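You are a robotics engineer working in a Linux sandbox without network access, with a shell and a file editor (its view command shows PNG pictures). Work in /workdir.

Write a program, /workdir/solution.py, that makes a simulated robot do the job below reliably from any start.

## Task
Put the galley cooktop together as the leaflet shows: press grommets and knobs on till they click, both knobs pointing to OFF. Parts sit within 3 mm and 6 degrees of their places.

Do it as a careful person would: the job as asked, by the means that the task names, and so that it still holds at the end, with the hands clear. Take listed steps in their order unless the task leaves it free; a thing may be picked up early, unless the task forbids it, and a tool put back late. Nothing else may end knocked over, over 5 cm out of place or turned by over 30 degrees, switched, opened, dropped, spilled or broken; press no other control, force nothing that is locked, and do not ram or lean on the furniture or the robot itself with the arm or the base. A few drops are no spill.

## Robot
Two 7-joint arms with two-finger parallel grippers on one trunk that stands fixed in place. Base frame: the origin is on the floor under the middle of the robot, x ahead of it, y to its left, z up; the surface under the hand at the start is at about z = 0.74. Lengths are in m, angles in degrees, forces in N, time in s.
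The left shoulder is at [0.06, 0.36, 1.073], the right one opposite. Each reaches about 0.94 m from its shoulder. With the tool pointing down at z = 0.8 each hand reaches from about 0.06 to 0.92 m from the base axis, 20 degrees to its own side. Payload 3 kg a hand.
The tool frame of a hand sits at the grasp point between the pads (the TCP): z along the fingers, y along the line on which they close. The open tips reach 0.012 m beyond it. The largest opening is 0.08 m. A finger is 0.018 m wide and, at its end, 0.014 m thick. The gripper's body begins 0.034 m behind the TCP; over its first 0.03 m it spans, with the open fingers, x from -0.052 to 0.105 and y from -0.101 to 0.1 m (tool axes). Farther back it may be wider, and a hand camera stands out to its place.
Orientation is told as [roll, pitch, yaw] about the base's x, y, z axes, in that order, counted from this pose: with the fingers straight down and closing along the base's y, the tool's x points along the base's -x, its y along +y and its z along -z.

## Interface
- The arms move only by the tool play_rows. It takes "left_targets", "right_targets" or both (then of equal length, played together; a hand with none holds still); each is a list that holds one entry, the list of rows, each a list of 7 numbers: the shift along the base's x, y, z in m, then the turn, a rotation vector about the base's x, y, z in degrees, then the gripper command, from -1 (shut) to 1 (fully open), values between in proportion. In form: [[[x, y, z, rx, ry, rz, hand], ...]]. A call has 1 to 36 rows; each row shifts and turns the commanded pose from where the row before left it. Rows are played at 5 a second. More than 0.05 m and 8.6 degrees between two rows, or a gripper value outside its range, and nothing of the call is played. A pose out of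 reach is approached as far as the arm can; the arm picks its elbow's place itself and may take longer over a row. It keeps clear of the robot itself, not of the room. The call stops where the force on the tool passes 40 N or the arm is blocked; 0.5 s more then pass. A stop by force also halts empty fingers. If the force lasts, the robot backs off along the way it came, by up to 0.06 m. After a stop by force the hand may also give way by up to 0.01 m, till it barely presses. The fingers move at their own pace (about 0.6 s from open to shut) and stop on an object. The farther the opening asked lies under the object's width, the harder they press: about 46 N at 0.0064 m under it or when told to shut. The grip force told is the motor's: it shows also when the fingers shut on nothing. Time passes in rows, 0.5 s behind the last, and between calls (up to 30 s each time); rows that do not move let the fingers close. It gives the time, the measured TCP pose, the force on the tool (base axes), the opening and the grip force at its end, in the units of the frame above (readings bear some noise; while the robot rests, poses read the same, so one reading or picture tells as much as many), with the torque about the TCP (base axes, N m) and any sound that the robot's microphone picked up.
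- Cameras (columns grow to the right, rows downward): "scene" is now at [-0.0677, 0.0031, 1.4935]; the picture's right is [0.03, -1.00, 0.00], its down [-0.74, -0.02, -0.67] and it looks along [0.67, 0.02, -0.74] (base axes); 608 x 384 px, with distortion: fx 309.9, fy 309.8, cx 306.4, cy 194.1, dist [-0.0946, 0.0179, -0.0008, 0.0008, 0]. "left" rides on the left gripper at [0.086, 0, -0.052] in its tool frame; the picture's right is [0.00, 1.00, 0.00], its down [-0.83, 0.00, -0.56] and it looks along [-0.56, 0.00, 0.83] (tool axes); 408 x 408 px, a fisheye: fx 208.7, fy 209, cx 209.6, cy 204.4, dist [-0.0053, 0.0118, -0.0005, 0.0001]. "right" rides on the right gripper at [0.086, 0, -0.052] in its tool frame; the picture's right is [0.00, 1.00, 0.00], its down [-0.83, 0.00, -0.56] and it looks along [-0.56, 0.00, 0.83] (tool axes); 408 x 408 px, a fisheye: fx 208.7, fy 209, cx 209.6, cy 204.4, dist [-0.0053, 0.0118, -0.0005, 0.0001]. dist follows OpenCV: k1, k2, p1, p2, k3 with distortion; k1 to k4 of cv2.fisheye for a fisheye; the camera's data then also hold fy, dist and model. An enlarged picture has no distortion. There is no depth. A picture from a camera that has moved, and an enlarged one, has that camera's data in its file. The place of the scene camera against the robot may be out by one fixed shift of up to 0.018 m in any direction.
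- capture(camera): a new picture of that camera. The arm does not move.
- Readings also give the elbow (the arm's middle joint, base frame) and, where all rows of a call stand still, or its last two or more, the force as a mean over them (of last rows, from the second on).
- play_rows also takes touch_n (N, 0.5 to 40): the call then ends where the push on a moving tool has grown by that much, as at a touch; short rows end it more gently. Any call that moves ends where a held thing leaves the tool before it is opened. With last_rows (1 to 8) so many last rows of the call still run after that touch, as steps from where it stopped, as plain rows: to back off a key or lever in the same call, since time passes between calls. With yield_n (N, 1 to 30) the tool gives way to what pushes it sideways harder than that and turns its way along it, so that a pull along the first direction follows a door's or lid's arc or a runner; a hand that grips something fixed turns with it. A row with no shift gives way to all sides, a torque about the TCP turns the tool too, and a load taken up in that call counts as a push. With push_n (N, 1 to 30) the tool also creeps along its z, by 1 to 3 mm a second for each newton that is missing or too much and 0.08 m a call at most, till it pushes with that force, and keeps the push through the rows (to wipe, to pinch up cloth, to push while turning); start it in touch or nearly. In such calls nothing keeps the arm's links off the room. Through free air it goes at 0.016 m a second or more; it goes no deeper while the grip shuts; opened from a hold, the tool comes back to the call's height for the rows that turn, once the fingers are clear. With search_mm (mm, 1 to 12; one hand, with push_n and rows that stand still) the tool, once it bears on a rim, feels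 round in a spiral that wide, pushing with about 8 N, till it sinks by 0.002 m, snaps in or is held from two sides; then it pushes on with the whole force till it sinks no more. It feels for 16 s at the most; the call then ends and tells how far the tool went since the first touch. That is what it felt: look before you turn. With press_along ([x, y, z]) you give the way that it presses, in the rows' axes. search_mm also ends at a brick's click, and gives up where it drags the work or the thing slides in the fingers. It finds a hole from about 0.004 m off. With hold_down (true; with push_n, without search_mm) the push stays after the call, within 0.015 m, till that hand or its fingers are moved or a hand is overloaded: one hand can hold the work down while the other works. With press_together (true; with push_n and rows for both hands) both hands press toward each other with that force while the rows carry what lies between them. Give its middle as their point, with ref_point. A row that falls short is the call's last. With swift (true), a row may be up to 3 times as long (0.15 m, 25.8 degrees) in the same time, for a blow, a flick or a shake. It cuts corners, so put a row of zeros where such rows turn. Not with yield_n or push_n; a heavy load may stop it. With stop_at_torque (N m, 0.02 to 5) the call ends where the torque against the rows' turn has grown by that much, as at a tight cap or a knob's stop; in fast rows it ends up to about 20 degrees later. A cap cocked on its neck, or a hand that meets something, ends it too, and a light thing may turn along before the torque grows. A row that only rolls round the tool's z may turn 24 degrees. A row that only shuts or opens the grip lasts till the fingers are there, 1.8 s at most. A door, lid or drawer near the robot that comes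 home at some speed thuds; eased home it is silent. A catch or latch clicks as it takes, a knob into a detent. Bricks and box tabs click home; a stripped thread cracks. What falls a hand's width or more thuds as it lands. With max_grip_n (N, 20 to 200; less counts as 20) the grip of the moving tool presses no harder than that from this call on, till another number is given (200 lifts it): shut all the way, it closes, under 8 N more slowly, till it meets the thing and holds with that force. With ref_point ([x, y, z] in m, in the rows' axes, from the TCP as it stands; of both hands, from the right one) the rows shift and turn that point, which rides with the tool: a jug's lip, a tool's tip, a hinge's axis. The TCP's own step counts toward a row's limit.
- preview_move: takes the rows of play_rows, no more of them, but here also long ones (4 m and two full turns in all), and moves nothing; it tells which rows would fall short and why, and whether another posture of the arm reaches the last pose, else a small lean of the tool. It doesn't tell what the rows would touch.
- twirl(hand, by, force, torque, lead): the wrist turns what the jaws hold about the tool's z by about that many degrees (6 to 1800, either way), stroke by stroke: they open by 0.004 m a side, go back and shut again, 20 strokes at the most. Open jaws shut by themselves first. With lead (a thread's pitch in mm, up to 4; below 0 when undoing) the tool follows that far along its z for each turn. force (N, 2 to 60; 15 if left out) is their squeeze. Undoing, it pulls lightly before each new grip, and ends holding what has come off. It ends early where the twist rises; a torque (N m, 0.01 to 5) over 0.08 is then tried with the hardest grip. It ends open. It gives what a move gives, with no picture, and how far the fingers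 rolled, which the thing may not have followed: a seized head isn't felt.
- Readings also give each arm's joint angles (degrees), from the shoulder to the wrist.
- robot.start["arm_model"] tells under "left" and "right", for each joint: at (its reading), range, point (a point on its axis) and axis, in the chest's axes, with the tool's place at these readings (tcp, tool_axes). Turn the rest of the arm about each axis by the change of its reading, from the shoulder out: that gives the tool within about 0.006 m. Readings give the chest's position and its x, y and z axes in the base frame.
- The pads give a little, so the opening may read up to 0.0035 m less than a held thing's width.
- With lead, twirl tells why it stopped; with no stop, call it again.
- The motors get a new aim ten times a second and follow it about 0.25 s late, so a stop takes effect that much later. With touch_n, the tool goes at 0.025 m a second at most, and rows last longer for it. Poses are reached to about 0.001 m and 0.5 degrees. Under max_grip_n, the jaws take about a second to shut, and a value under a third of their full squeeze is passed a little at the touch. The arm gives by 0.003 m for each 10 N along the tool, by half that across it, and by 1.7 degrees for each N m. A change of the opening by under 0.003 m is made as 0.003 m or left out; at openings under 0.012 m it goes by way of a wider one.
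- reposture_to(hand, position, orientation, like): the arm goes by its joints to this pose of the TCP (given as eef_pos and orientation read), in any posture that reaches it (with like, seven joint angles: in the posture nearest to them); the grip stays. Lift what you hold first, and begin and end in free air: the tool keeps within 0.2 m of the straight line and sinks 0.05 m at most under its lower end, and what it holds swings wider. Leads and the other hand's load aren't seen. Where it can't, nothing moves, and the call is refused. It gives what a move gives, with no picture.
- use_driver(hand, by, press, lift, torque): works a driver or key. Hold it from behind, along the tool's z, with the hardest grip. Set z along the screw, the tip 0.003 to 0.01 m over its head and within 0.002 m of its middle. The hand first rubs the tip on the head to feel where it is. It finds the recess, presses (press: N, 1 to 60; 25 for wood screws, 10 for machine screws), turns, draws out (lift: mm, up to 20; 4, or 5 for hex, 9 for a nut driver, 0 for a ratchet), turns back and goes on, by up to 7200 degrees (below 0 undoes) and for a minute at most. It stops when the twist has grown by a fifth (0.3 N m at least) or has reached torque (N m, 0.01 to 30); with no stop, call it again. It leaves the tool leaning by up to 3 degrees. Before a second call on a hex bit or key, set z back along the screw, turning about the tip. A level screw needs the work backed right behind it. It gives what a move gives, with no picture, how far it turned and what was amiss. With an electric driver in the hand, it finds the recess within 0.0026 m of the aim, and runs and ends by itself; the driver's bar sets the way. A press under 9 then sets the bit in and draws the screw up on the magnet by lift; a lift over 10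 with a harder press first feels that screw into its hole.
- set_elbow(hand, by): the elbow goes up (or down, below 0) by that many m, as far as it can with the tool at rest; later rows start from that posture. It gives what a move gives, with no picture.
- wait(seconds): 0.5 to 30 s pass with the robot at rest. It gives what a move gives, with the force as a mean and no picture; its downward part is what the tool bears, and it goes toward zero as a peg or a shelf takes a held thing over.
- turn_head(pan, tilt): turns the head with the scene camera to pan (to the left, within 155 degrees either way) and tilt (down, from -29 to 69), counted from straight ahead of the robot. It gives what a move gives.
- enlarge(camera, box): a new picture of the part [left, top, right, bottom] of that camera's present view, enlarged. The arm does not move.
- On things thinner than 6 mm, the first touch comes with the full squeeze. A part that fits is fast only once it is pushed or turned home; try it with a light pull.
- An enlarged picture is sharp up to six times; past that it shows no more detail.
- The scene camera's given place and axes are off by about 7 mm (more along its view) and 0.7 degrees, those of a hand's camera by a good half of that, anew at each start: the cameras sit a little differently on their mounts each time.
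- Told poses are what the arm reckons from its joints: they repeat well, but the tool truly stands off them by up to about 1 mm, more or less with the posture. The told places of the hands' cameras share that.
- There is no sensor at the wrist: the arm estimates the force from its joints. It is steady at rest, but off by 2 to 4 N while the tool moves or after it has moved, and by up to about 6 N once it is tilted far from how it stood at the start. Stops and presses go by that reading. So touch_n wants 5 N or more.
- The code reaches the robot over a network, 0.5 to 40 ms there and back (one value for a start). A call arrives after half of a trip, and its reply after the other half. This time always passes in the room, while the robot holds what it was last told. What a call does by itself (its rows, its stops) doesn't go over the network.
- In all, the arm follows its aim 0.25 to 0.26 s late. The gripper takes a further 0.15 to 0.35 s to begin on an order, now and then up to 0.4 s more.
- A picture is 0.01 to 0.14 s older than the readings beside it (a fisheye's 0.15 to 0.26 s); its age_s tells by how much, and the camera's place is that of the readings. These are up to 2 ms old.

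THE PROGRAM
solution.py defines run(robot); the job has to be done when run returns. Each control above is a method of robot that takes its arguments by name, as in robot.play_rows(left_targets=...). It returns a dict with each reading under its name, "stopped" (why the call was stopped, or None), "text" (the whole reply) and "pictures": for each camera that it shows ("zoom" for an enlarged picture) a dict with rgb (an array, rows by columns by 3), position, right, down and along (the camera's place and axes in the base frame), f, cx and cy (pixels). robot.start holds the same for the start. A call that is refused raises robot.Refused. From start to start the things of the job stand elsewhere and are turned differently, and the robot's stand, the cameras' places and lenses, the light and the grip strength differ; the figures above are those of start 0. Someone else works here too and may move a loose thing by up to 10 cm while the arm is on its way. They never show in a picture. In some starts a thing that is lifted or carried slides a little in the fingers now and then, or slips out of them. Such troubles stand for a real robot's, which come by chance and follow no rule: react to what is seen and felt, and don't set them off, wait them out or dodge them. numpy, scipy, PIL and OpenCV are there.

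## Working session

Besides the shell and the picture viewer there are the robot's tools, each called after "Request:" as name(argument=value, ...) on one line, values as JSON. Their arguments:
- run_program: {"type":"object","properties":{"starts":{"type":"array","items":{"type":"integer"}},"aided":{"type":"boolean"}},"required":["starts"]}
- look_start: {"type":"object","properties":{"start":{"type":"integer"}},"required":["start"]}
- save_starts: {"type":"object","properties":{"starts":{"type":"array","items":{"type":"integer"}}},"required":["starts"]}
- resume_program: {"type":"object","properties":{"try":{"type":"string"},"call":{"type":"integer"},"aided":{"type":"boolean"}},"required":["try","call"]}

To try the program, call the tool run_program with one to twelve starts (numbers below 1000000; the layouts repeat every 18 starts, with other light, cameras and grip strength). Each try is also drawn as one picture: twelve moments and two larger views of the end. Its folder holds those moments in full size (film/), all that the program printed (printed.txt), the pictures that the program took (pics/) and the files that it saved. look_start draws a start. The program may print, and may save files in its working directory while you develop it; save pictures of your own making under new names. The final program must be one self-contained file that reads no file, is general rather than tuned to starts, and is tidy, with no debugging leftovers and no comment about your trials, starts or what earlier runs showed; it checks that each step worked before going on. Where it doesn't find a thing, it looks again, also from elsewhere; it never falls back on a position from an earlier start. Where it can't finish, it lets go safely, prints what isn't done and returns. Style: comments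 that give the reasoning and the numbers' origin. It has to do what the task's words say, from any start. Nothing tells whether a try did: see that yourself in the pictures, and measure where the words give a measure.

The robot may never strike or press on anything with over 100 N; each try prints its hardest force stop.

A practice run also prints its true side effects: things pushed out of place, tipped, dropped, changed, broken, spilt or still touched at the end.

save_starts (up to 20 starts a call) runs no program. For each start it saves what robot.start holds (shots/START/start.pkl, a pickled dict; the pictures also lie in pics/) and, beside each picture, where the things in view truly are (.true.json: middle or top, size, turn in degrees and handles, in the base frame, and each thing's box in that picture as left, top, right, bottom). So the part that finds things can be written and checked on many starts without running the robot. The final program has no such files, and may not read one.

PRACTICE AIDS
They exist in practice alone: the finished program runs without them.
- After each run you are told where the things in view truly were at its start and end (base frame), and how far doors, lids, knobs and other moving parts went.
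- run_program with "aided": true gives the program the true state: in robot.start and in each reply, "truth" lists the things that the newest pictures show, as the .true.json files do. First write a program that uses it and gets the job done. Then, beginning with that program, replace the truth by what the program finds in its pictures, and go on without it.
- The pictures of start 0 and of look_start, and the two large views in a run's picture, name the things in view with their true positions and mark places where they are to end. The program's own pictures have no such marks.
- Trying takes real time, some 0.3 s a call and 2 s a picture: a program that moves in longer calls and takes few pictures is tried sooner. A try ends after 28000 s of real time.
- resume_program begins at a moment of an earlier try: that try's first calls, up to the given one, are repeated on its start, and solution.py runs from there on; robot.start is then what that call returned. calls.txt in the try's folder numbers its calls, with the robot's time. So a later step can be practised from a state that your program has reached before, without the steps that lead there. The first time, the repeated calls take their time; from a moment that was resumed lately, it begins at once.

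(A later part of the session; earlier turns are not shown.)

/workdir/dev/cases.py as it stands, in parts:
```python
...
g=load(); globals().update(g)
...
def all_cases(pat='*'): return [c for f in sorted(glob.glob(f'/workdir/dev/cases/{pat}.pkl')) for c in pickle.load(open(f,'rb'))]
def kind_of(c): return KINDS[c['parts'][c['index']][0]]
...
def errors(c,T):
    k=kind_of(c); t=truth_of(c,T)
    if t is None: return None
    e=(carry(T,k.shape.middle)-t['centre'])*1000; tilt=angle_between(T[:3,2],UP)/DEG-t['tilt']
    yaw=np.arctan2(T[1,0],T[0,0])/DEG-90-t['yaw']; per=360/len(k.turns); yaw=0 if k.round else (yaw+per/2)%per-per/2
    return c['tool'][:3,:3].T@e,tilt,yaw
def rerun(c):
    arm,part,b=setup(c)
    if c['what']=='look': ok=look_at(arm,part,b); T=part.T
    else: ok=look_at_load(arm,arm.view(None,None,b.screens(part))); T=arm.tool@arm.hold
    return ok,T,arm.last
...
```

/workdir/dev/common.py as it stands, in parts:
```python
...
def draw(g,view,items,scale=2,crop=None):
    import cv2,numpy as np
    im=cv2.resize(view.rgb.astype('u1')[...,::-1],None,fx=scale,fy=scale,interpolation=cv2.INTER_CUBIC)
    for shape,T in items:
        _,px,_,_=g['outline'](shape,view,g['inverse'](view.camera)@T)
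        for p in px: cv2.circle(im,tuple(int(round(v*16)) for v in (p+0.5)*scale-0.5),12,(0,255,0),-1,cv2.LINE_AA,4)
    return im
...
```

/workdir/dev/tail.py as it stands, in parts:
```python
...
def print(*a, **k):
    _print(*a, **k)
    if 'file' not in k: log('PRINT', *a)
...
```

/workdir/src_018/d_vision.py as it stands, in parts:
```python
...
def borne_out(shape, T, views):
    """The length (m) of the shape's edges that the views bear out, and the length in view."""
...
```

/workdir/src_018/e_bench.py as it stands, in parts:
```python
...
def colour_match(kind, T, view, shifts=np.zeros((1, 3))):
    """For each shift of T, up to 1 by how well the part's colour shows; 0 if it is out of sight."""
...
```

View /workdir/dev/m.png

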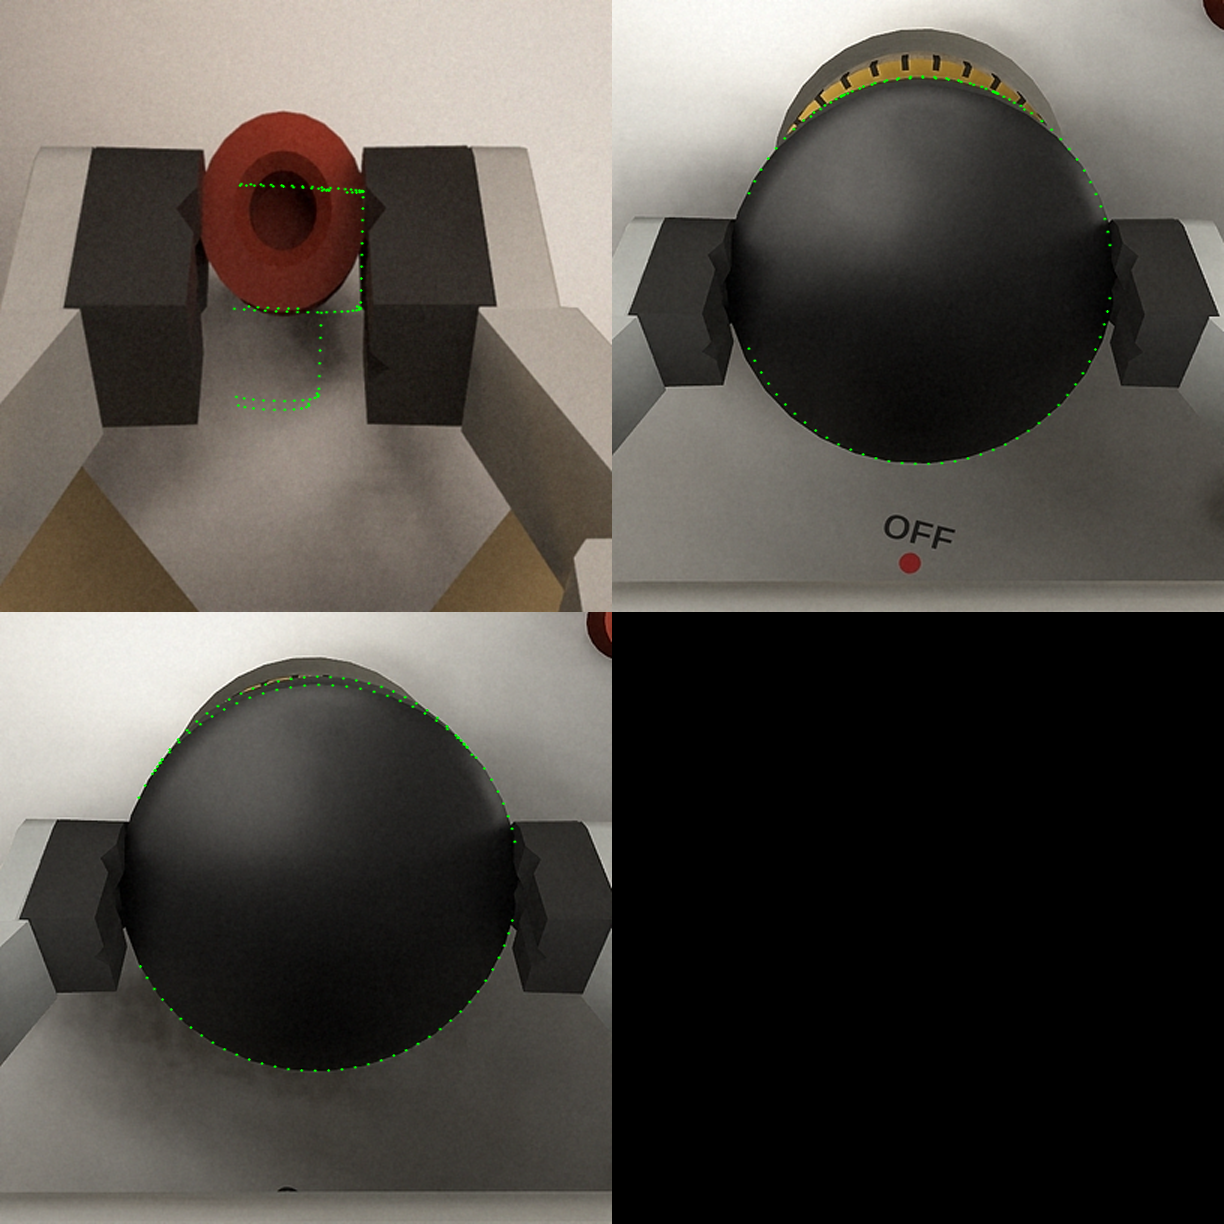

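```bash
cd /workdir/dev && export OMP_NUM_THREADS=1 && cat > t.py <<'E'
from cases import *
J=g['judge']; ims=[]
C=[c for c in all_cases() if c['what']=='load' and kind_of(c).name=='grommet' and abs(c['tool'][2,2])<.8]
for c in C:
    seen=[]
    def j(kind,T,view,*a):
        r=J(kind,T,view,*a); seen.append((r.merit,r.score,T,view)); return r
    g['judge']=j; rerun(c); m,s,T,view=seen[0]; k=kind_of(c)
    f,t=borne_out(k.shape,T,[view]); e=errors(c,T)
    print(c['run'],c['call'],c['width'],round(s,2),round(f/t,2),colour_match(k,T,view),e and (e[0],round(e[1])),round(max(x[1] for x in seen),2))
    if c['run'] in('018_start64','017_start37'):
        ims.append(draw(g,view,[(k.shape,T)],1.5)); ims.append(draw(g,view,[(k.shape,c['tool']@c['hold'])],1.5))
mos(ims[:6],'m.png',2)
E
python t.py
```

```text
014_start36 39 0.0154 1.31 0.85 [0.9] (array([ 0.5,  1. , -1.1]), 0) 1.31
014_start36 42 0.0154 1.27 0.89 [0.9] (array([ 1.3, -0.8, -0.5]), 0) 1.27
014_start39 38 0.0156 0.85 0.85 [0.8] (array([0.7, 0.8, 0.2]), 0) 0.85
014_start39 55 0.0155 0.79 0.73 [0.9] (array([-0.1,  1.2,  0.4]), 0) 0.79
014_start41 47 0.0154 0.44 0.73 [0.8] (array([ 4.7, -0.5, -4. ]), 6) 1.26
014_start41 51 0.0154 -0.22 0.57 [0.7] (array([ 9.4, -0. , -6.8]), -4) 0.77
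014_start41 53 0.0154 0.1 0.75 [0.6] (array([ 3.9, -1. , -3.4]), 5) 0.96
014_start41 81 0.0143 -0.02 0.61 [0.7] (array([-2.7,  0.1,  2.8]), 7) 0.81
014_start44 119 0.0164 0.68 0.73 [0.9] (array([-0.4, -1.1,  1.3]), -1) 0.69
014_start44 121 0.0164 0.94 0.78 [0.9] (array([ 0.4,  0.6, -0.1]), 0) 0.94
014_start45 31 0.0155 0.3 0.75 [0.7] (array([-0.2,  0.7, -0.3]), 0) 0.34
014_start53 85 0.0156 0.23 0.74 [0.7] (array([-1. , -1.5,  0.4]), 0) 0.24
016_start44 73 0.0156 1.04 0.81 [0.9] (array([ 1.5, -1.7,  1.7]), 1) 1.04
016_start48 74 0.0146 1.1 0.75 [1.] (array([-0.7, -0. , -0.3]), 0) 1.1
017_start37 126 0.0163 0.99 0.8 [0.9] (array([-0.4, -2. ,  0.6]), 2) 0.99
017_start40 38 0.0154 1.01 0.8 [0.9] (array([-1.3,  1.5, -0.1]), 1) 1.01
018_start64 98 0.0145 -0.89 0.34 [0.6] (array([ 6.7, -1.2, -4.4]), 5) -0.75
018_start64 203 0.0164 1.39 0.86 [1.] (array([-0.2,  0.3, -0.7]), 0) 1.39
018_start66 60 0.0155 1.37 0.86 [1.] (array([-0.5, -1. ,  1.4]), 0) 1.37
```

View /workdir/dev/m.png

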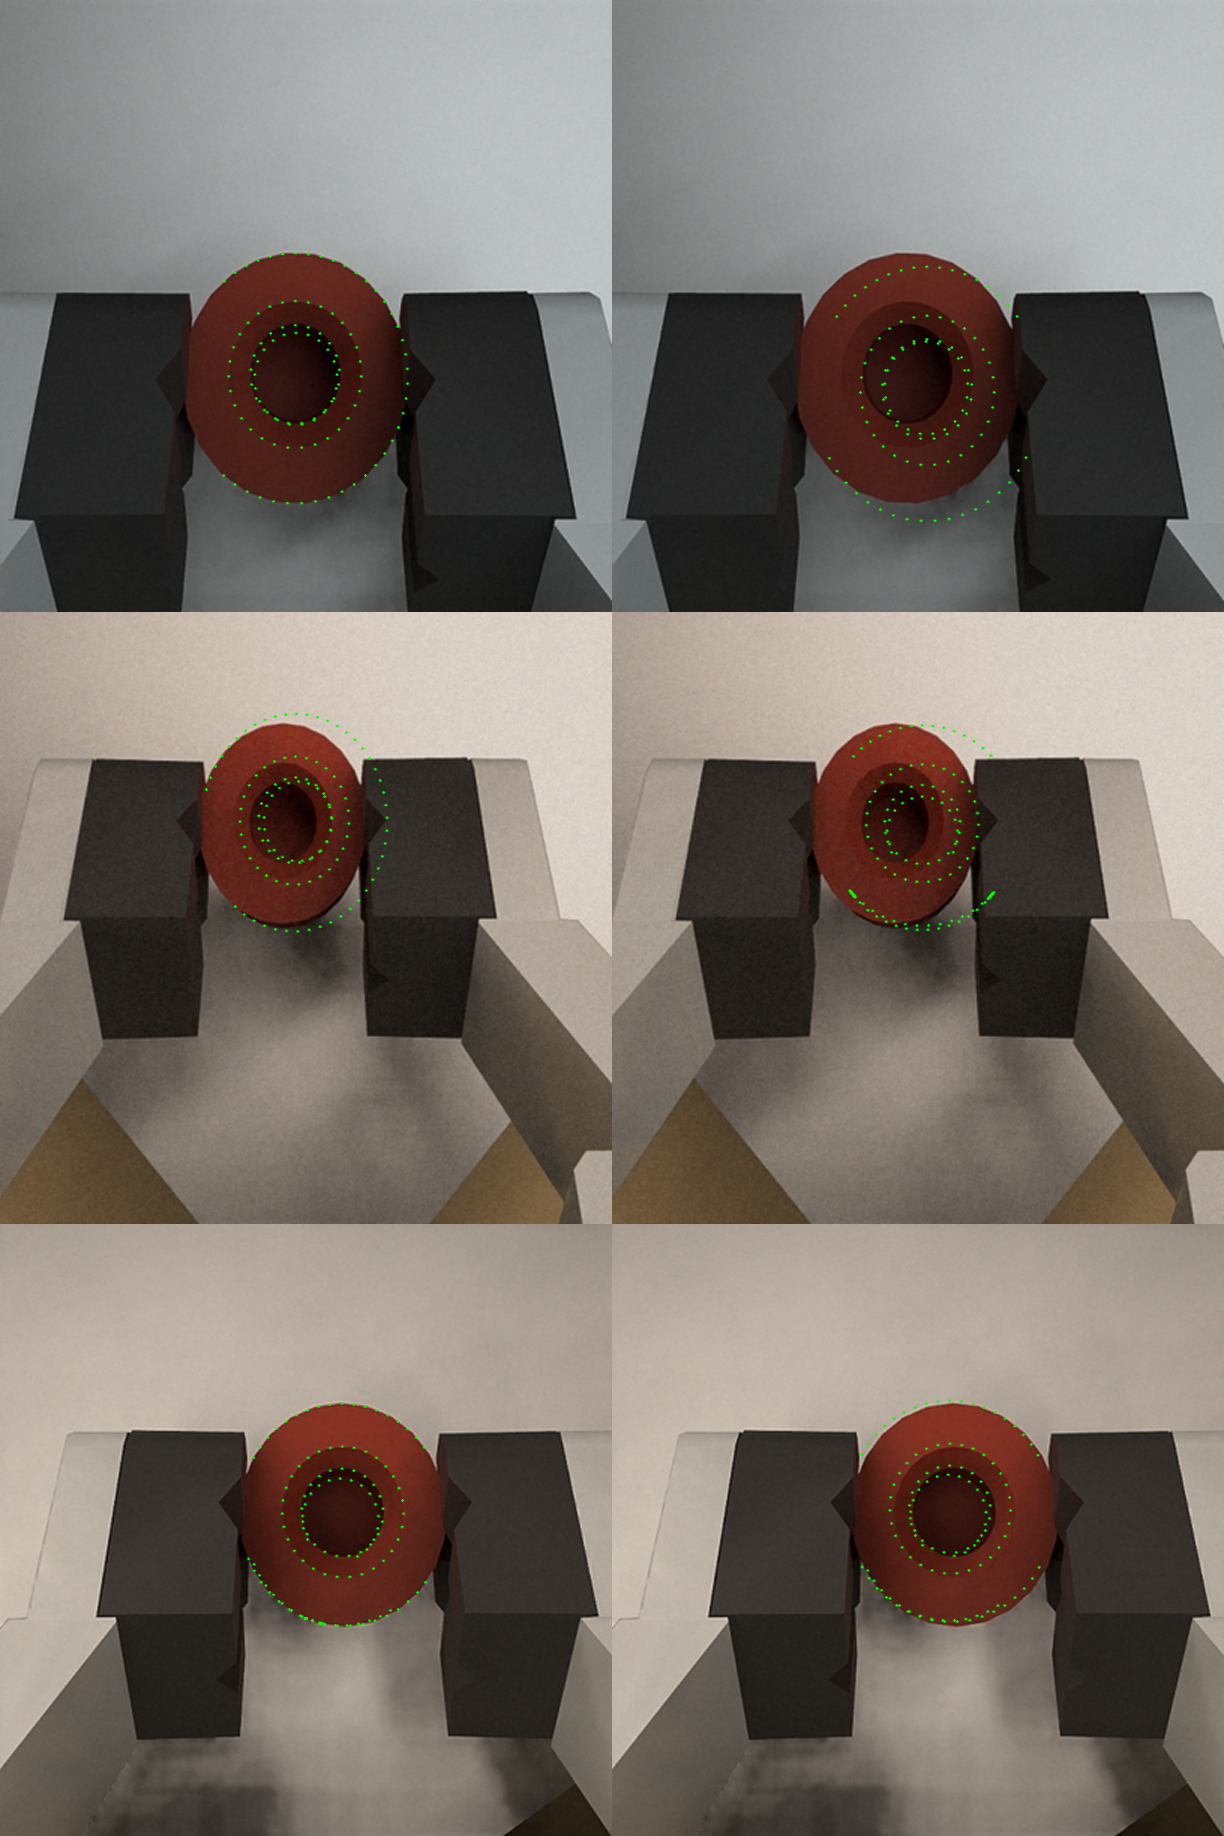

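```bash
cd /workdir && grep -n "def look_at_load" -A60 src/h_job.py
```

```text
128:def look_at_load(arm, view):
129-    """Correct the pose of the part in the hand. False if the hand doesn't hold it."""
130-    kind = arm.load.kind
131-    # Rubber is squeezed to the opening; that reads 0.8 mm under it, as the pads give.
132-    squeezed = np.diag([1, min((arm.width + 0.0008) / arm.grip.width, 1) if kind.soft else 1, 1, 1])
133-    # Between the pads it can only slide, swing about the line on which they close, and spin.
134-    axes, best = arm.tool[:3, :3], UNSEEN
135-    shifts = grid(span(0.007, 0.0007), [0], span(0.007, 0.0007)) @ axes.T
136-
137-    def refit(T):
138-        T = fit(kind.shape, T, [view], [3, 1, 3, 2, 10, 1], [2.5, 2, 1.5, 1, 1, 0.7, 0.5], axes)
139-        return judge(kind, T, view)
140-
141-    for swings in ([0], (-10, 10, -20, 20, -35, 35, -55, 55, -80, 80)):
142-        for swing in swings:
143-            T = arm.tool @ pose((0, 0, 0.005), (0, swing * DEG, 0)) @ pose((0, 0, -0.005)) @ arm.hold
144-            T = arm.tool @ squeezed @ inverse(arm.tool) @ T
145-            best = better(best, refit(sweep(kind.shape, T, view, shifts, 0.0006)[1]))
146-        if best.score > 0.7:
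147-            break
148-    best = second_thoughts(best, view, refit)
149-    if best.score < 0:
150-        return False
151-    hold = inverse(squeezed) @ inverse(arm.tool) @ best.T
152-    arm.hold = pose(hold[:3, 3], Rotation.from_matrix(hold[:3, :3]).as_rotvec())
153-    return True
154-
155-
156-def drift_at(point, views, bench):
157-    """How the cooktop and what is on it stand off their known poses, as seen from this posture.
158-
159-    The told pose of the tool errs by a millimetre, differently from place to place.
160-    """
161-    things = [(COOKTOP, bench.cooktop), *bench.fixtures()]
162-
163-    def drift(x):
164-        return pose(point + x[:3], (0, 0, x[3])) @ pose(-point)
165-
166-    cameras = [inverse(view.camera) for view in views]
167-    return drift(settle([(shape, view) for shape, _ in things for view in views],
168-                        lambda x: [camera @ drift(x) @ T for _, T in things for camera in cameras],
169-                        [0.0012, 0.0012, 0.0005, 0.2 * DEG], np.array([2, 1.5, 1, 0.7]) * MM))
170-
171-
172-def offset(kind, T, wanted):
173-    """How far a part stands off a pose: shift (m) and angle, but for turns that don't show."""
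174-    shift = carry(T, kind.shape.middle) - carry(wanted, kind.shape.middle)
175-    if kind.round:
176-        return shift, angle_between(T[:3, 2], wanted[:3, 2])
177-    return shift, min(np.linalg.norm(turn_between(T, wanted @ turn)) for turn in kind.turns)
178-
179-
180-def is_seated(kind, T, wanted):
181-    """A part in its seat can't be off by more than its play; the limits allow for the camera's error.
182-
183-    One that isn't in it stands on the rim, 6 mm or more too high, or it leans. A knob turns freely
184-    on its spindle until it has clicked, so its angle is kept well inside the 6 degrees allowed.
185-    """
186-    shift, angle = offset(kind, T, wanted)
187-    proud = 0.002 if kind.clicks else 0     # until it is pressed home
188-    return np.hypot(*shift[:2]) < 0.004 and abs(shift[2] - proud) < 0.0035 and angle < 3.5 * DEG
```

```bash
cd /workdir && cat build.py && head -40 src/a_geometry.py && wc -l src/*.py && cat dev/t.py
```

```text
"""build.py final | dev [steps=N] [resume=RUN:CALL]"""
import glob, sys, pickle
def source(): return ''.join(open(f).read() for f in sorted(glob.glob('/workdir/src/*.py')))
if __name__ == '__main__':
    s = source()
    if sys.argv[1] == 'dev':
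        mode = {}
        for a in sys.argv[2:]:
            k, v = a.split('=')
            if k == 'resume':
                run, call = v.split(':'); mode['call'] = int(call)
                mode['state'] = pickle.load(open(f'/workdir/runs/{run}/states.pkl', 'rb'))[int(call)]
            else: mode[k] = int(v)
        s += open('/workdir/dev/tail.py').read().replace('@MODE@', repr(mode))
    compile(s, 'solution.py', 'exec'); open('/workdir/solution.py', 'w').write(s); print(len(s.split('\n')), 'lines')
import cv2
import numpy as np
from scipy import ndimage
from scipy.spatial.transform import Rotation

MM = 0.001
DEG = np.pi / 180
UP = np.array([0.0, 0.0, 1.0])


# ---------------------------------------------------------------------------
# Poses: 4 x 4 matrices, lengths in m, angles in radians
# ---------------------------------------------------------------------------

def pose(at=(0, 0, 0), turn=(0, 0, 0)):
    """The pose with this origin and this rotation vector."""
    T = np.eye(4)
    T[:3, :3] = cv2.Rodrigues(np.array(turn, float))[0]
    T[:3, 3] = at
    return T


def yawed(angle):
    return pose(turn=(0, 0, angle))


def pitched(degrees):
    return pose(turn=(0, degrees * DEG, 0))


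def nudged(T, shift, turn=(0, 0, 0)):
    """T shifted, and turned about its own origin, both in the outer frame's axes."""
    new = pose(T[:3, 3] + shift, turn)
    new[:3, :3] = new[:3, :3] @ T[:3, :3]
    return new


def raised(T, height):
    return pose(UP * height) @ T

   91 src/a_geometry.py
  120 src/b_shapes.py
  173 src/c_kit.py
  198 src/d_vision.py
  372 src/e_bench.py
  255 src/f_arm.py
  212 src/g_plan.py
  540 src/h_job.py
 1961 total
from cases import *
J=g['judge']; ims=[]
C=[c for c in all_cases() if c['what']=='load' and kind_of(c).name=='grommet' and abs(c['tool'][2,2])<.8]
for c in C:
    seen=[]
    def j(kind,T,view,*a):
        r=J(kind,T,view,*a); seen.append((r.merit,r.score,T,view)); return r
    g['judge']=j; rerun(c); m,s,T,view=seen[0]; k=kind_of(c)
    f,t=borne_out(k.shape,T,[view]); e=errors(c,T)
    print(c['run'],c['call'],c['width'],round(s,2),round(f/t,2),colour_match(k,T,view),e and (e[0],round(e[1])),round(max(x[1] for x in seen),2))
    if c['run'] in('018_start64','017_start37'):
        ims.append(draw(g,view,[(k.shape,T)],1.5)); ims.append(draw(g,view,[(k.shape,c['tool']@c['hold'])],1.5))
mos(ims[:6],'m.png',2)
```

```bash
cd /workdir && sed -n 1,127p src/h_job.py
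```

```text
# ---------------------------------------------------------------------------
# Looking round
# ---------------------------------------------------------------------------

PLATE_HEIGHT = 0.74 - TABLE * MM


def block(x0, x1, y0, y1):
    """The corners of a block of the cooktop's frame, from the table up to the parts' tops."""
    return grid((x0, x1), (y0, y1), (TABLE * MM, 0.01))


class Head:
    """The scene camera. The cooktop is its yardstick, so its own faulty place doesn't matter."""

    def __init__(self, robot, bench):
        self.robot, self.bench = robot, bench
        self.lens = None
        self.cooktop_seen = None            # the cooktop's pose in this camera's frame

    def view(self, points, screens=()):
        """An enlarged picture that holds these points."""
        told = camera_pose(self.lens)
        camera = told if self.cooktop_seen is None else self.bench.cooktop @ inverse(self.cooktop_seen)
        box = box_around(self.lens, carry(inverse(camera), points))
        picture = self.robot.enlarge(camera="scene", box=box)["pictures"]["zoom"]
        return View(picture, inverse(told) @ camera, screens)

    def find_cooktop(self):
        # First straight at the worktop between the shoulders, then round about.
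        for pan, tilt in ((4, 53), (4, 42), (24, 50), (-16, 50)):
            self.robot.turn_head(pan=pan, tilt=tilt)
            self.lens = self.robot.capture(camera="scene")["pictures"]["scene"]
            raw = View(self.lens)
            T = pose(raw.point_at(raw.centre, PLATE_HEIGHT))
            T = search_widely(KIT, T, self.view(carry(T, block(-0.25, 0.45, -0.45, 0.45))), 0.25, 15)
            view = self.view(carry(T, block(-0.15, 0.15, -0.2, 0.2)))
            T = search_widely(KIT, T, view, 0.016, 2.5)
            T = fit_from_afar(KIT, T, view, 0.03, [20, 20, 20, 1, 1, 1], [4, 3, 3, 2, 2, 1.5, 1, 1])
            found, total = borne_out(KIT, T, [view])
            if found > 0.55 * total:
                self.cooktop_seen = inverse(view.camera) @ T
                middle = view.point_at(view.project(T[:3, 3]), PLATE_HEIGHT)
                self.bench.cooktop = pose(middle, (0, 0, np.arctan2(T[1, 0], T[0, 0])))
                return
        raise Trouble("the cooktop isn't to be seen")

    def follow_cooktop(self):
        """The board is loose on the table, so a mishap may have shifted it."""
        bench = self.bench
        view = self.view(carry(bench.cooktop, block(-0.22, 0.22, -0.27, 0.27)), bench.fixtures())
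        T = search_widely(KIT, bench.cooktop, view, 0.1, 10)
        T = fit(KIT, T, [view], [5, 5, 0.01, 0.01, 0.01, 2], [3, 2, 2, 1.5])
        now, before = (borne_out(KIT, place, [view])[0] for place in (T, bench.cooktop))
        if now > 1.25 * before:
            self.cooktop_seen = inverse(view.camera) @ T
            bench.shift(T @ inverse(bench.cooktop))

    def find_leaflet(self):
        """It matters only as something to keep off."""
        cooktop = self.bench.cooktop
        view = self.view(carry(cooktop, grid((0.15, 0.55), (-0.33, 0.33), (TABLE * MM, 0.21))), [(KIT, cooktop)])
        T = search_widely(LEAFLET, cooktop @ pose((0.25, 0, TABLE * MM)), view, 0.12, 15)
        T = fit(LEAFLET, T, [view], [5, 5, 0.1, 0.01, 0.01, 2], [4, 3, 2])
        found, total = borne_out(LEAFLET, T, [view])
        self.bench.leaflet = T if found > 0.45 * total else None

    def find_parts(self):
        """Look for the loose parts anew, in six overlapping pictures of the board and round it."""
        bench = self.bench
        for part in bench.parts:
            part.score = 0                  # an old sighting stands until a sure one replaces it
        bench.riddles.clear()
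        terrain, screens = Terrain(bench, []), [(KIT, bench.cooktop), *bench.fixtures()]
        views = [self.view(carry(bench.cooktop, block(*xs, *ys)), screens)
                 for ys in ((-0.56, -0.14), (0.14, 0.56), (-0.21, 0.21)) for xs in ((-0.22, 0.06), (-0.02, 0.28))]
        for least_likeness in LIKENESS_LEVELS:
            for view in views:
                spot_parts(view, bench, terrain, least_likeness)
            if not bench.missing(least_score=SURE / 2):
                break


def calibrate(arm, cooktop):
    """Find how the hand's camera truly sits, and with that the cooktop's true pose.

    The pads, whose place in the tool is known, give the camera's place; the level plate its lean.
    """
    pads, pad_view = pad_edges(arm.width), arm.view(arm.tool[:3, 3], arm.width / 2 + 0.02)
    pad_view.screens = []
    told, plate_view = pad_view.told, arm.wide_view()
    seen = fit_from_afar(pads, arm.tool, pad_view, 0.01, [2, 2, 2, 0.3, 0.3, 0.3], [1, 1, 0.7])
    camera = plate_view.camera = arm.tool @ inverse(seen) @ told
    cooktop = fit(COOKTOP, search_widely(COOKTOP, cooktop, plate_view, 0.04, 2.5), [plate_view],
                  [5, 5, 1, 0.01, 0.01, 1.5], [3, 3, 2, 2])

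    def poses(x):
        return camera @ pose(x[:3], x[3:6]), nudged(cooktop, x[6:9], (0, 0, x[9]))

    def seen_as(x):
        camera, cooktop = poses(x)
        return inverse(camera) @ arm.tool, inverse(camera) @ cooktop

    camera, cooktop = poses(settle([(pads, pad_view), (COOKTOP, plate_view)], seen_as,
                                   [0.003] * 3 + [0.6 * DEG] * 3 + [0.005, 0.005, 0.001, 1.5 * DEG],
                                   np.array([1.5, 1.5, 1.5, 1, 1, 1, 0.7, 0.7]) * MM))
    pad_view.camera = plate_view.camera = camera
    for shape, T, view, least in ((pads, arm.tool, pad_view, 0.72), (COOKTOP, cooktop, plate_view, 0.45)):
        found, total = borne_out(shape, T, [view])
        if found <= least * total:
            raise Trouble(f"the {arm.side} camera doesn't show the pads and the cooktop clearly")
    arm.mount = inverse(told) @ camera
    return cooktop


def look_at(arm, part, bench):
    """Correct a part's pose from close by. False if it isn't where it was thought to be."""
    kind = part.kind
    view = arm.view(part.middle, kind.shape.radius + 0.012, [(KIT, bench.cooktop), *bench.screens(part)])
    floor = carry(part.T, kind.shape.skin)[:, 2].min()
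    seen = recognise(kind, view, view.project(part.middle), floor, 0.012, guess=part.T)
    if seen.score < 0:
        return False
    part.T = squared_up(kind, grounded(kind, seen.T, view, Terrain(bench, [])))
    return True
```

```bash
cd /workdir && sed -n 188,540p src/h_job.py
```

```text
    return np.hypot(*shift[:2]) < 0.004 and abs(shift[2] - proud) < 0.0035 and angle < 3.5 * DEG


# ---------------------------------------------------------------------------
# The job
# ---------------------------------------------------------------------------

PATIENCE = 8                                # mishaps in one of the leaflet's steps before giving up
# Points of the cooktop's frame to look down on. Each look takes in 0.15 m round its point.
LOOKOUTS = [(0.18, -0.12), (0.18, 0.12), (-0.12, -0.42), (0.18, -0.32), (0.02, -0.27), (-0.15, -0.15), (-0.15, 0.1),
            (0.06, -0.5), (0.02, 0), (-0.08, 0.3), (0.14, 0.3), (-0.08, 0.5), (0.14, 0.5)]


class Job:
    def __init__(self, robot):
        self.bench = Bench()
        self.head = Head(robot, self.bench)
        self.arms = [Arm(robot, "left"), Arm(robot, "right")]
        self.searches = 0

    # -- getting about

    def terrain(self, without=None):
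        if self.bench.cooktop is None:
            return None
        return Terrain(self.bench, [part for part in self.bench.parts if part is not without])

    def park(self, but=None):
        """Only one arm is ever over the work, so the two can't meet."""
        for arm in self.arms:
            if arm is but or arm.is_parked():
                continue
            way = route(arm, arm.parking, self.terrain(arm.load))
            if not arm.would_reach(way) or arm.play(way):
                arm.go(raised(arm.tool, max(arm.parking[2, 3] - arm.tool[2, 3], 0)))
            # The arm picks its elbow's place itself, and winds itself up over many moves. A move
            # by the joints may sink by 0.05 m and swings wide, so it needs free air.
            if (not arm.is_parked() or abs(arm.joints - arm.AT_EASE).max() > 40) \
                    and arm.tool[2, 3] > PLATE_HEIGHT + 0.2:
                arm.unwind()

    def travel(self, arm, goal):
        self.park(but=arm)
        way = [*route(arm, goal, self.terrain(arm.load)), goal]
        if not arm.would_reach(way):
            arm.shunned.append(goal)
            raise Trouble(f"the {arm.side} arm can't get to its goal")
        stopped = arm.play(way)
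        if arm.load is not None and not arm.grips(arm.grip):
            raise Trouble(f"the {arm.load.kind.name} slipped out of the {arm.side} hand")
        # In free air the force reads up to 10 N, and the board begins to slide at 20.
        if stopped or arm.force > 14 or not arm.is_at(goal, 0.004, 2.5):
            arm.shunned.append(goal)
            arm.go(raised(arm.tool, STANDOFF))
            raise Trouble(f"the {arm.side} arm was held up on its way")

    def draw_back(self, arm, width):
        """Open the fingers from this width and take them up and away."""
        arm.open_to(max(width, arm.width) + 2 * BERTH)
        arm.load = None
        arm.go(nudged(arm.tool, approach(arm.tool) * STANDOFF))

    # -- finding

    def prepare(self):
        self.park()
        self.head.find_cooktop()
        self.head.find_leaflet()
        self.head.find_parts()
        # The hands look from opposite sides, so their errors in the cooktop's turn largely cancel.
        left, right = map(self.measure_cooktop, self.arms)
        between = nudged(left, (right - left)[:3, 3] / 2, turn_between(left, right) / 2)
        self.bench.shift(between @ inverse(self.bench.cooktop))
        self.search_by_hand(KINDS)

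    def measure_cooktop(self, arm):
        """Calibrate the arm's camera as it looks across both burners; failing that, from the front."""
        arm.opening = 0.06
        for x, y, z, yaw in ((0, 0.08, 0.07, -90), (-0.03, 0.05, 0.09, -45), (-0.03, 0.08, 0.09, 0)):
            try:
                place = pose((x, arm.sign * y, z), (0, 0, arm.sign * yaw * DEG))
                self.travel(arm, self.bench.cooktop @ place @ TOOL_DOWN)
                return calibrate(arm, self.bench.cooktop)
            except Trouble as trouble:
                print(f"Trying from elsewhere: {trouble}.")
        raise Trouble(f"the {arm.side} camera can't be calibrated")

    def survey(self, kinds):
        self.park()
        self.head.follow_cooktop()
        self.head.find_leaflet()
        self.head.find_parts()
        self.search_by_hand(kinds)

    def search_by_hand(self, kinds):
        """Look from above for parts of these kinds that the head didn't see.

        First where one was last, and where the head saw their colour but couldn't make it out;
        then where the cooktop and the shoulders hide things; then all over.
        """
        bench = self.bench
        colours = [kind.colour for kind in bench.missing() if kind in kinds]
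        hints = [carry(inverse(bench.cooktop), blank.middle)[:2] for blank in bench.blanks[-1:] if blank.kind in kinds]
        hints += [spot for colour, spot in bench.riddles if colour in colours]
        # Each search looks from a little elsewhere, so that the fingers don't hide the same things.
        self.searches += 1
        aside, visited = carry(yawed(2.4 * self.searches), (0.03, 0, 0)), [(np.inf, np.inf)]
        for x, y in (*hints[:6], *LOOKOUTS):
            if not set(kinds) & set(bench.missing()):
                return
            if np.linalg.norm(np.subtract(visited, (x, y)), axis=1).min() < 0.06:
                continue
            visited.append((x, y))
            view = self.look_down(carry(bench.cooktop, aside + (x, y, TABLE * MM)))
            for least_likeness in LIKENESS_LEVELS if view else ():
                spot_parts(view, bench, Terrain(bench, []), least_likeness)

    def look_down(self, point):
        """A hand camera's view of what is round the point, or None if no arm gets there."""
        for _ in range(3):
            choice = vantage(self.arms, point, 0.3, self.terrain())
            if choice is None:
                break
            try:
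                self.travel(*choice)
                return choice[0].wide_view([(KIT, self.bench.cooktop), *self.bench.fixtures()])
            except Trouble as trouble:
                print(f"Trying from elsewhere: {trouble}.")
        return None

    # -- taking a part

    def plan(self, part, arms):
        """The best plan for the part whose poses the robot says it can reach, or None."""
        for _ in range(8):
            plan = plan_for(part, arms, self.bench, self.terrain(part))
            if plan is None:
                return None
            arm, way = plan.arm, [plan.arm.tool]
            self.park(but=arm)
            for tool in (plan.grasp, plan.target @ plan.handle):
                above = raised(tool, max(self.bench.cooktop[2, 3] + 0.05 - tool[2, 3], STANDOFF))
                way += [*arm.swing(way[-1], above, 9)[1:], tool, above]
                if not arm.would_reach(way[1:]):
                    arm.shunned.append(tool)
                    break
            else:
                return plan
        return None

    def line_up(self, part, plan):
        """Go to the part, look, and adjust. Returns the plan as it then stands."""
        kind = part.kind
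        for _ in range(5):
            arm, grasp = plan.arm, plan.grasp
            arm.opening = plan.grip.width + 2 * BERTH
            self.travel(arm, nudged(grasp, approach(grasp) * STANDOFF))
            if not look_at(arm, part, self.bench):
                arm.shunned.append(grasp)
                self.bench.forget(part)
                raise Trouble(f"the {kind.name} isn't where it was seen")
            plan = self.plan(part, [arm]) or self.plan(part, self.arms)
            if plan is None:
                raise Trouble(f"there is no way to take the {kind.name}")
            if plan.arm is arm and arm.is_at(nudged(plan.grasp, approach(plan.grasp) * STANDOFF), 0.012, 18):
                return plan
        raise Trouble(f"the {kind.name} looks different each time")

    def take(self, part, plan):
        arm, grip, kind = plan.arm, plan.grip, part.kind
        arm.opening = grip.width + 2 * BERTH
        arm.go(nudged(plan.grasp, approach(plan.grasp) * 0.02))
        if arm.feel(plan.grasp) > 0.003:
            arm.shunned.append(plan.grasp)
            self.draw_back(arm, 0)
            raise Trouble(f"the fingers met something on their way to the {kind.name}")
        # Rubber is squeezed by 2 mm (5 N), so that it stays round enough to go into its hole.
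        arm.open_to(grip.width - 0.002 if kind.soft else 0)
        if not arm.grips(grip):
            self.draw_back(arm, grip.width)
            raise Trouble(f"the grip on the {kind.name} isn't right")
        # The pads have drawn it to the middle.
        missed = carry(inverse(arm.tool), plan.grasp[:3, 3]) * [1, 0, 1]
        arm.load, arm.grip, arm.hold = part, grip, pose(missed) @ inverse(plan.handle)

    # -- setting it down

    def rest(self, arm, target):
        """Set the part in the hand down on a free spot."""
        part, tool = arm.load, target @ inverse(arm.hold)
        self.travel(arm, raised(tool, HOVER))
        arm.feel(raised(tool, -0.001))
        part.T = arm.tool @ arm.hold
        self.draw_back(arm, arm.grip.width)
        look_at(arm, part, self.bench)

    def aim(self, arm, goal, target):
        """Hover over the seat and measure both the part in the hand and the seat.

        Returns the part's pose in the seat, and the tool's pose that brings it there.
        """
        part, kind, bench = arm.load, arm.load.kind, self.bench
        height = HOVER + kind.entry
        for _ in range(4):
            self.travel(arm, raised(target, height) @ inverse(arm.hold))
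            middle = carry(raised(target, height / 2), kind.shape.middle)
            close = arm.view(middle, kind.shape.radius + height / 2 + 0.004, bench.screens(part))
            if not look_at_load(arm, close):
                raise Trouble(f"the {kind.name} isn't to be seen in the hand")
            (target,), (cost,) = placings(arm, arm.grip, [inverse(arm.hold)], goal, self.terrain(part), drop=0.003)
            if not np.isfinite(cost):
                raise Trouble(f"the {kind.name} can't be fitted as it is held")
            if arm.is_at(raised(target, height) @ inverse(arm.hold), 0.005, 5):
                close.screens.append((kind.shape, arm.tool @ arm.hold))
                drift = drift_at(target[:3, 3], [close, arm.wide_view(close.screens[1:])], bench)
                return target, drift @ target @ inverse(arm.hold)
        raise Trouble(f"the {kind.name} keeps shifting in the hand")

    def lower(self, arm, tool, entry):
        """Lower the load into its seat. False if it stays on the rim."""
        arm.go(raised(tool, entry + 0.003))
        arm.feel(raised(tool, -0.002))
        if arm.tool[2, 3] - tool[2, 3] > entry / 3:
            arm.stay(3, push_n=8, search_mm=4, press_along=[0, 0, -1])
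        return arm.tool[2, 3] - tool[2, 3] < entry / 2

    def fit(self, arm, goal, target):
        """Bring the part in the hand to its seat, let go, and look how it sits."""
        part, kind, snaps = arm.load, arm.load.kind, arm.snaps
        for _ in range(3):
            target, tool = self.aim(arm, goal, target)
            if self.lower(arm, tool, kind.entry):
                break
            arm.go(raised(arm.tool, HOVER))
        else:
            arm.shunned.append(tool)
            raise Trouble(f"the {kind.name} doesn't go into its place")
        wanted = part.T = tool @ arm.hold
        self.draw_back(arm, arm.grip.width)
        # A click is proof enough that it is home.
        clicked = kind.clicks and arm.snaps > snaps
        if not clicked and not look_at(arm, part, self.bench):
            self.bench.forget(part)
            raise Trouble(f"the {kind.name} isn't where it was set down")
        if not is_seated(kind, part.T, wanted):
            raise Trouble(f"the {kind.name} doesn't sit right")
        part.T, part.seat, part.fast = target, goal.seat, clicked or not kind.clicks

    def press(self, part):
        """Press a seated part home with the shut fingertips, till it clicks."""
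        kind = part.kind
        # A leaning hand presses with the lower edge of its fingertips, 9 mm off their middle.
        tips = [pitched(lean) @ TOOL_DOWN @ pose((0.008 * np.sign(lean), 0, -TIPS))
                for lean in (0, -12, 12, -24, 24)]
        tools = products(part.T @ pose((0, 0, kind.height)) @ turns_about_z(24), tips)
        choice = cheapest(self.arms, tools, self.terrain(part), 0, 20 * angle_between(tools[:, :3, 2], -UP))
        if choice is None:
            raise Trouble(f"the {kind.name} can't be reached to press it")
        arm, tool = choice
        snaps, arm.opening = arm.snaps, 0
        self.travel(arm, raised(tool, 0.016))
        arm.feel(raised(tool, -0.003))
        touched = arm.tool
        if abs(touched[2, 3] - tool[2, 3]) < 0.005 and arm.snaps == snaps:
            arm.stay(10, push_n=30, press_along=[0, 0, -1])
            if arm.snaps == snaps:
                # The arm gives 3 mm for each 10 N, so 6 mm more bring it from 30 N to its limit.
                arm.play(arm.line(arm.tool, raised(arm.tool, -0.006), 0.001))
        arm.go(raised(touched, STANDOFF))
        part.fast = arm.snaps > snaps
        if not part.fast:
            part.seat = None
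            raise Trouble(f"the {kind.name} didn't click")

    def let_go(self):
        """Leave no part in a hand: rest it on a free spot, or else on what is under it."""
        for arm in self.arms:
            if arm.load is not None and arm.grips(arm.grip):
                target = rest_for_load(arm, self.bench, self.terrain(arm.load))
                try:
                    if target is not None:
                        self.rest(arm, target)
                except Trouble as trouble:
                    print(f"It can't be rested: {trouble}.")
            if arm.load is not None:
                if arm.grips(arm.grip):
                    arm.feel(raised(arm.tool, -0.15))
                arm.load.T = arm.tool @ arm.hold
                self.bench.forget(arm.load)
                self.draw_back(arm, arm.grip.width)

    # -- the leaflet's steps

    def undone(self, kinds):
        """The names of these kinds' parts that aren't fast in their places, one for each."""
        return [kind.name for kind in kinds
                for _ in range(len(kind.seats) - sum(part.fast for part in self.bench.parts if part.kind is kind))]

    def advance(self, kinds):
        """Do the next thing that these kinds need."""
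        parts = [part for part in self.bench.parts if part.kind in kinds and not part.fast]
        for part in parts:
            if part.seat is not None:
                return self.press(part)
        # Parts that must be turned the most suit the fewest seats, so they choose first.
        for part in sorted(parts, key=lambda part: part.T[2, 2]):
            plan = self.plan(part, self.arms)
            if plan is None:
                continue
            plan = self.line_up(part, plan)
            self.take(part, plan)
            if plan.goal.seat is None:
                return self.rest(plan.arm, plan.target)
            return self.fit(plan.arm, plan.goal, plan.target)
        for arm in self.arms:
            arm.shunned.clear()
        raise Trouble("no part that is needed next can be taken" if parts else "a part is missing")

    def assemble(self):
        for kinds in STEPS:
            troubles = 0
            for arm in self.arms:
                arm.shunned.clear()
            # Up to four moves and a press for each part, and as many again to make good mishaps.
            for _ in range(10 * len(self.undone(kinds))):
                if not self.undone(kinds):
                    break
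                try:
                    self.advance(kinds)
                except Trouble as trouble:
                    troubles += 1
                    if troubles > PATIENCE:
                        raise
                    print(f"Looking round again: {trouble}.")
                    self.let_go()
                    self.survey(kinds)
            if self.undone(kinds):
                raise Trouble("the parts don't get into their places")

    def work(self):
        try:
            self.prepare()
            self.assemble()
        except Trouble as trouble:
            print(f"Giving up: {trouble}.")
            self.let_go()
        self.park()
        undone = self.undone(KINDS)
        print(f"Not fitted: {', '.join(undone)}." if undone else "The cooktop is put together.")


def run(robot):
    Job(robot).work()
```

```bash
cd /workdir/dev && export OMP_NUM_THREADS=1 && cat cases.py && time python t.py
```

```text
from common import *
g=load(); globals().update(g)
np.set_printoptions(suppress=True,precision=1,linewidth=200)
def all_cases(pat='*'): return [c for f in sorted(glob.glob(f'/workdir/dev/cases/{pat}.pkl')) for c in pickle.load(open(f,'rb'))]
def kind_of(c): return KINDS[c['parts'][c['index']][0]]
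class FakeArm:
    def __init__(s,c,bench):
        s.c,s.tool,s.width,s.mount,s.hold,s.side=c,c['tool'],c['width'],c['mount'],c['hold'],c['side']; s.load=bench.parts[c['index']] if c['what']!='look' else None; s.k=0; s.grip=min(kind_of(c).grips,key=lambda g:abs(g.width-c['width']))
    def view(s,point=None,radius=None,screens=()):
        p=s.c['pics'][s.k]; s.k+=1; s.last=View(dict(p,rgb=cv2.imdecode(p['rgb'],1)),s.mount,[(hand_screen(s.width),s.tool),*screens]); return s.last
def setup(c):
    b=Bench(); b.cooktop,b.leaflet=c['cooktop'],c['leaflet']
    for k,T,seat in c['parts']: p=Part(KINDS[k],T); p.seat=seat; b.parts.append(p)
    return FakeArm(c,b),b.parts[c['index']],b
def truth_of(c,T):
    k=kind_of(c); m=carry(T,k.shape.middle); ts=[t for t in c['truth'] if t['name']==k.name]
    return min(ts,key=lambda t:np.linalg.norm(m-t['centre'])) if ts else None
def errors(c,T):
    k=kind_of(c); t=truth_of(c,T)
    if t is None: return None
    e=(carry(T,k.shape.middle)-t['centre'])*1000; tilt=angle_between(T[:3,2],UP)/DEG-t['tilt']
    yaw=np.arctan2(T[1,0],T[0,0])/DEG-90-t['yaw']; per=360/len(k.turns); yaw=0 if k.round else (yaw+per/2)%per-per/2
    return c['tool'][:3,:3].T@e,tilt,yaw
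def rerun(c):
    arm,part,b=setup(c)
    if c['what']=='look': ok=look_at(arm,part,b); T=part.T
    else: ok=look_at_load(arm,arm.view(None,None,b.screens(part))); T=arm.tool@arm.hold
    return ok,T,arm.last
if __name__=='__main__':
    C=all_cases()
    for run in dict.fromkeys(c['run'] for c in C):
        for side in ('left','right'):
            out=f'{run} {side[0]}'
            for what in ('look','load'):
                E=[errors(c,c['result'][1] if what=='look' else c['tool']@c['result'][1]) for c in C if c['run']==run and c['side']==side and c['what']==what and c['result'][0] and abs(c['tool'][2,2])>.95]
                E=np.array([e[0] for e in E if e is not None and np.linalg.norm(e[0])<10])
                if len(E): out+=f'   {what} n={len(E)} mean {E.mean(0)} sd {E.std(0)}'
            print(out)
    for k in KINDS:
        for what in ('look','load'):
            E=[errors(c,c['result'][1] if what=='look' else c['tool']@c['result'][1]) for c in C if kind_of(c) is k and c['what']==what and c['result'][0] and abs(c['tool'][2,2])>.95]
            E=np.array([[*e[0],e[1],e[2]] for e in E if e is not None and np.linalg.norm(e[0])<10]); print(k.name.ljust(20),what,len(E),'mean',E.mean(0),'sd',E.std(0))
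014_start36 39 0.0154 1.31 0.85 [0.9] (array([ 0.5,  1. , -1.1]), 0) 1.31
014_start36 42 0.0154 1.27 0.89 [0.9] (array([ 1.3, -0.8, -0.5]), 0) 1.27
014_start39 38 0.0156 0.85 0.85 [0.8] (array([0.7, 0.8, 0.2]), 0) 0.85
014_start39 55 0.0155 0.79 0.73 [0.9] (array([-0.1,  1.2,  0.4]), 0) 0.79
014_start41 47 0.0154 0.44 0.73 [0.8] (array([ 4.7, -0.5, -4. ]), 6) 1.26
014_start41 51 0.0154 -0.22 0.57 [0.7] (array([ 9.4, -0. , -6.8]), -4) 0.77
014_start41 53 0.0154 0.1 0.75 [0.6] (array([ 3.9, -1. , -3.4]), 5) 0.96
014_start41 81 0.0143 -0.02 0.61 [0.7] (array([-2.7,  0.1,  2.8]), 7) 0.81
014_start44 119 0.0164 0.68 0.73 [0.9] (array([-0.4, -1.1,  1.3]), -1) 0.69
014_start44 121 0.0164 0.94 0.78 [0.9] (array([ 0.4,  0.6, -0.1]), 0) 0.94
014_start45 31 0.0155 0.3 0.75 [0.7] (array([-0.2,  0.7, -0.3]), 0) 0.34
014_start53 85 0.0156 0.23 0.74 [0.7] (array([-1. , -1.5,  0.4]), 0) 0.24
016_start44 73 0.0156 1.04 0.81 [0.9] (array([ 1.5, -1.7,  1.7]), 1) 1.04
016_start48 74 0.0146 1.1 0.75 [1.] (array([-0.7, -0. , -0.3]), 0) 1.1
017_start37 126 0.0163 0.99 0.8 [0.9] (array([-0.4, -2. ,  0.6]), 2) 0.99
017_start40 38 0.0154 1.01 0.8 [0.9] (array([-1.3,  1.5, -0.1]), 1) 1.01
018_start64 98 0.0145 -0.89 0.34 [0.6] (array([ 6.7, -1.2, -4.4]), 5) -0.75
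018_start64 203 0.0164 1.39 0.86 [1.] (array([-0.2,  0.3, -0.7]), 0) 1.39
018_start66 60 0.0155 1.37 0.86 [1.] (array([-0.5, -1. ,  1.4]), 0) 1.37
real	0m6.623s
user	0m6.389s
sys	0m0.223s
```

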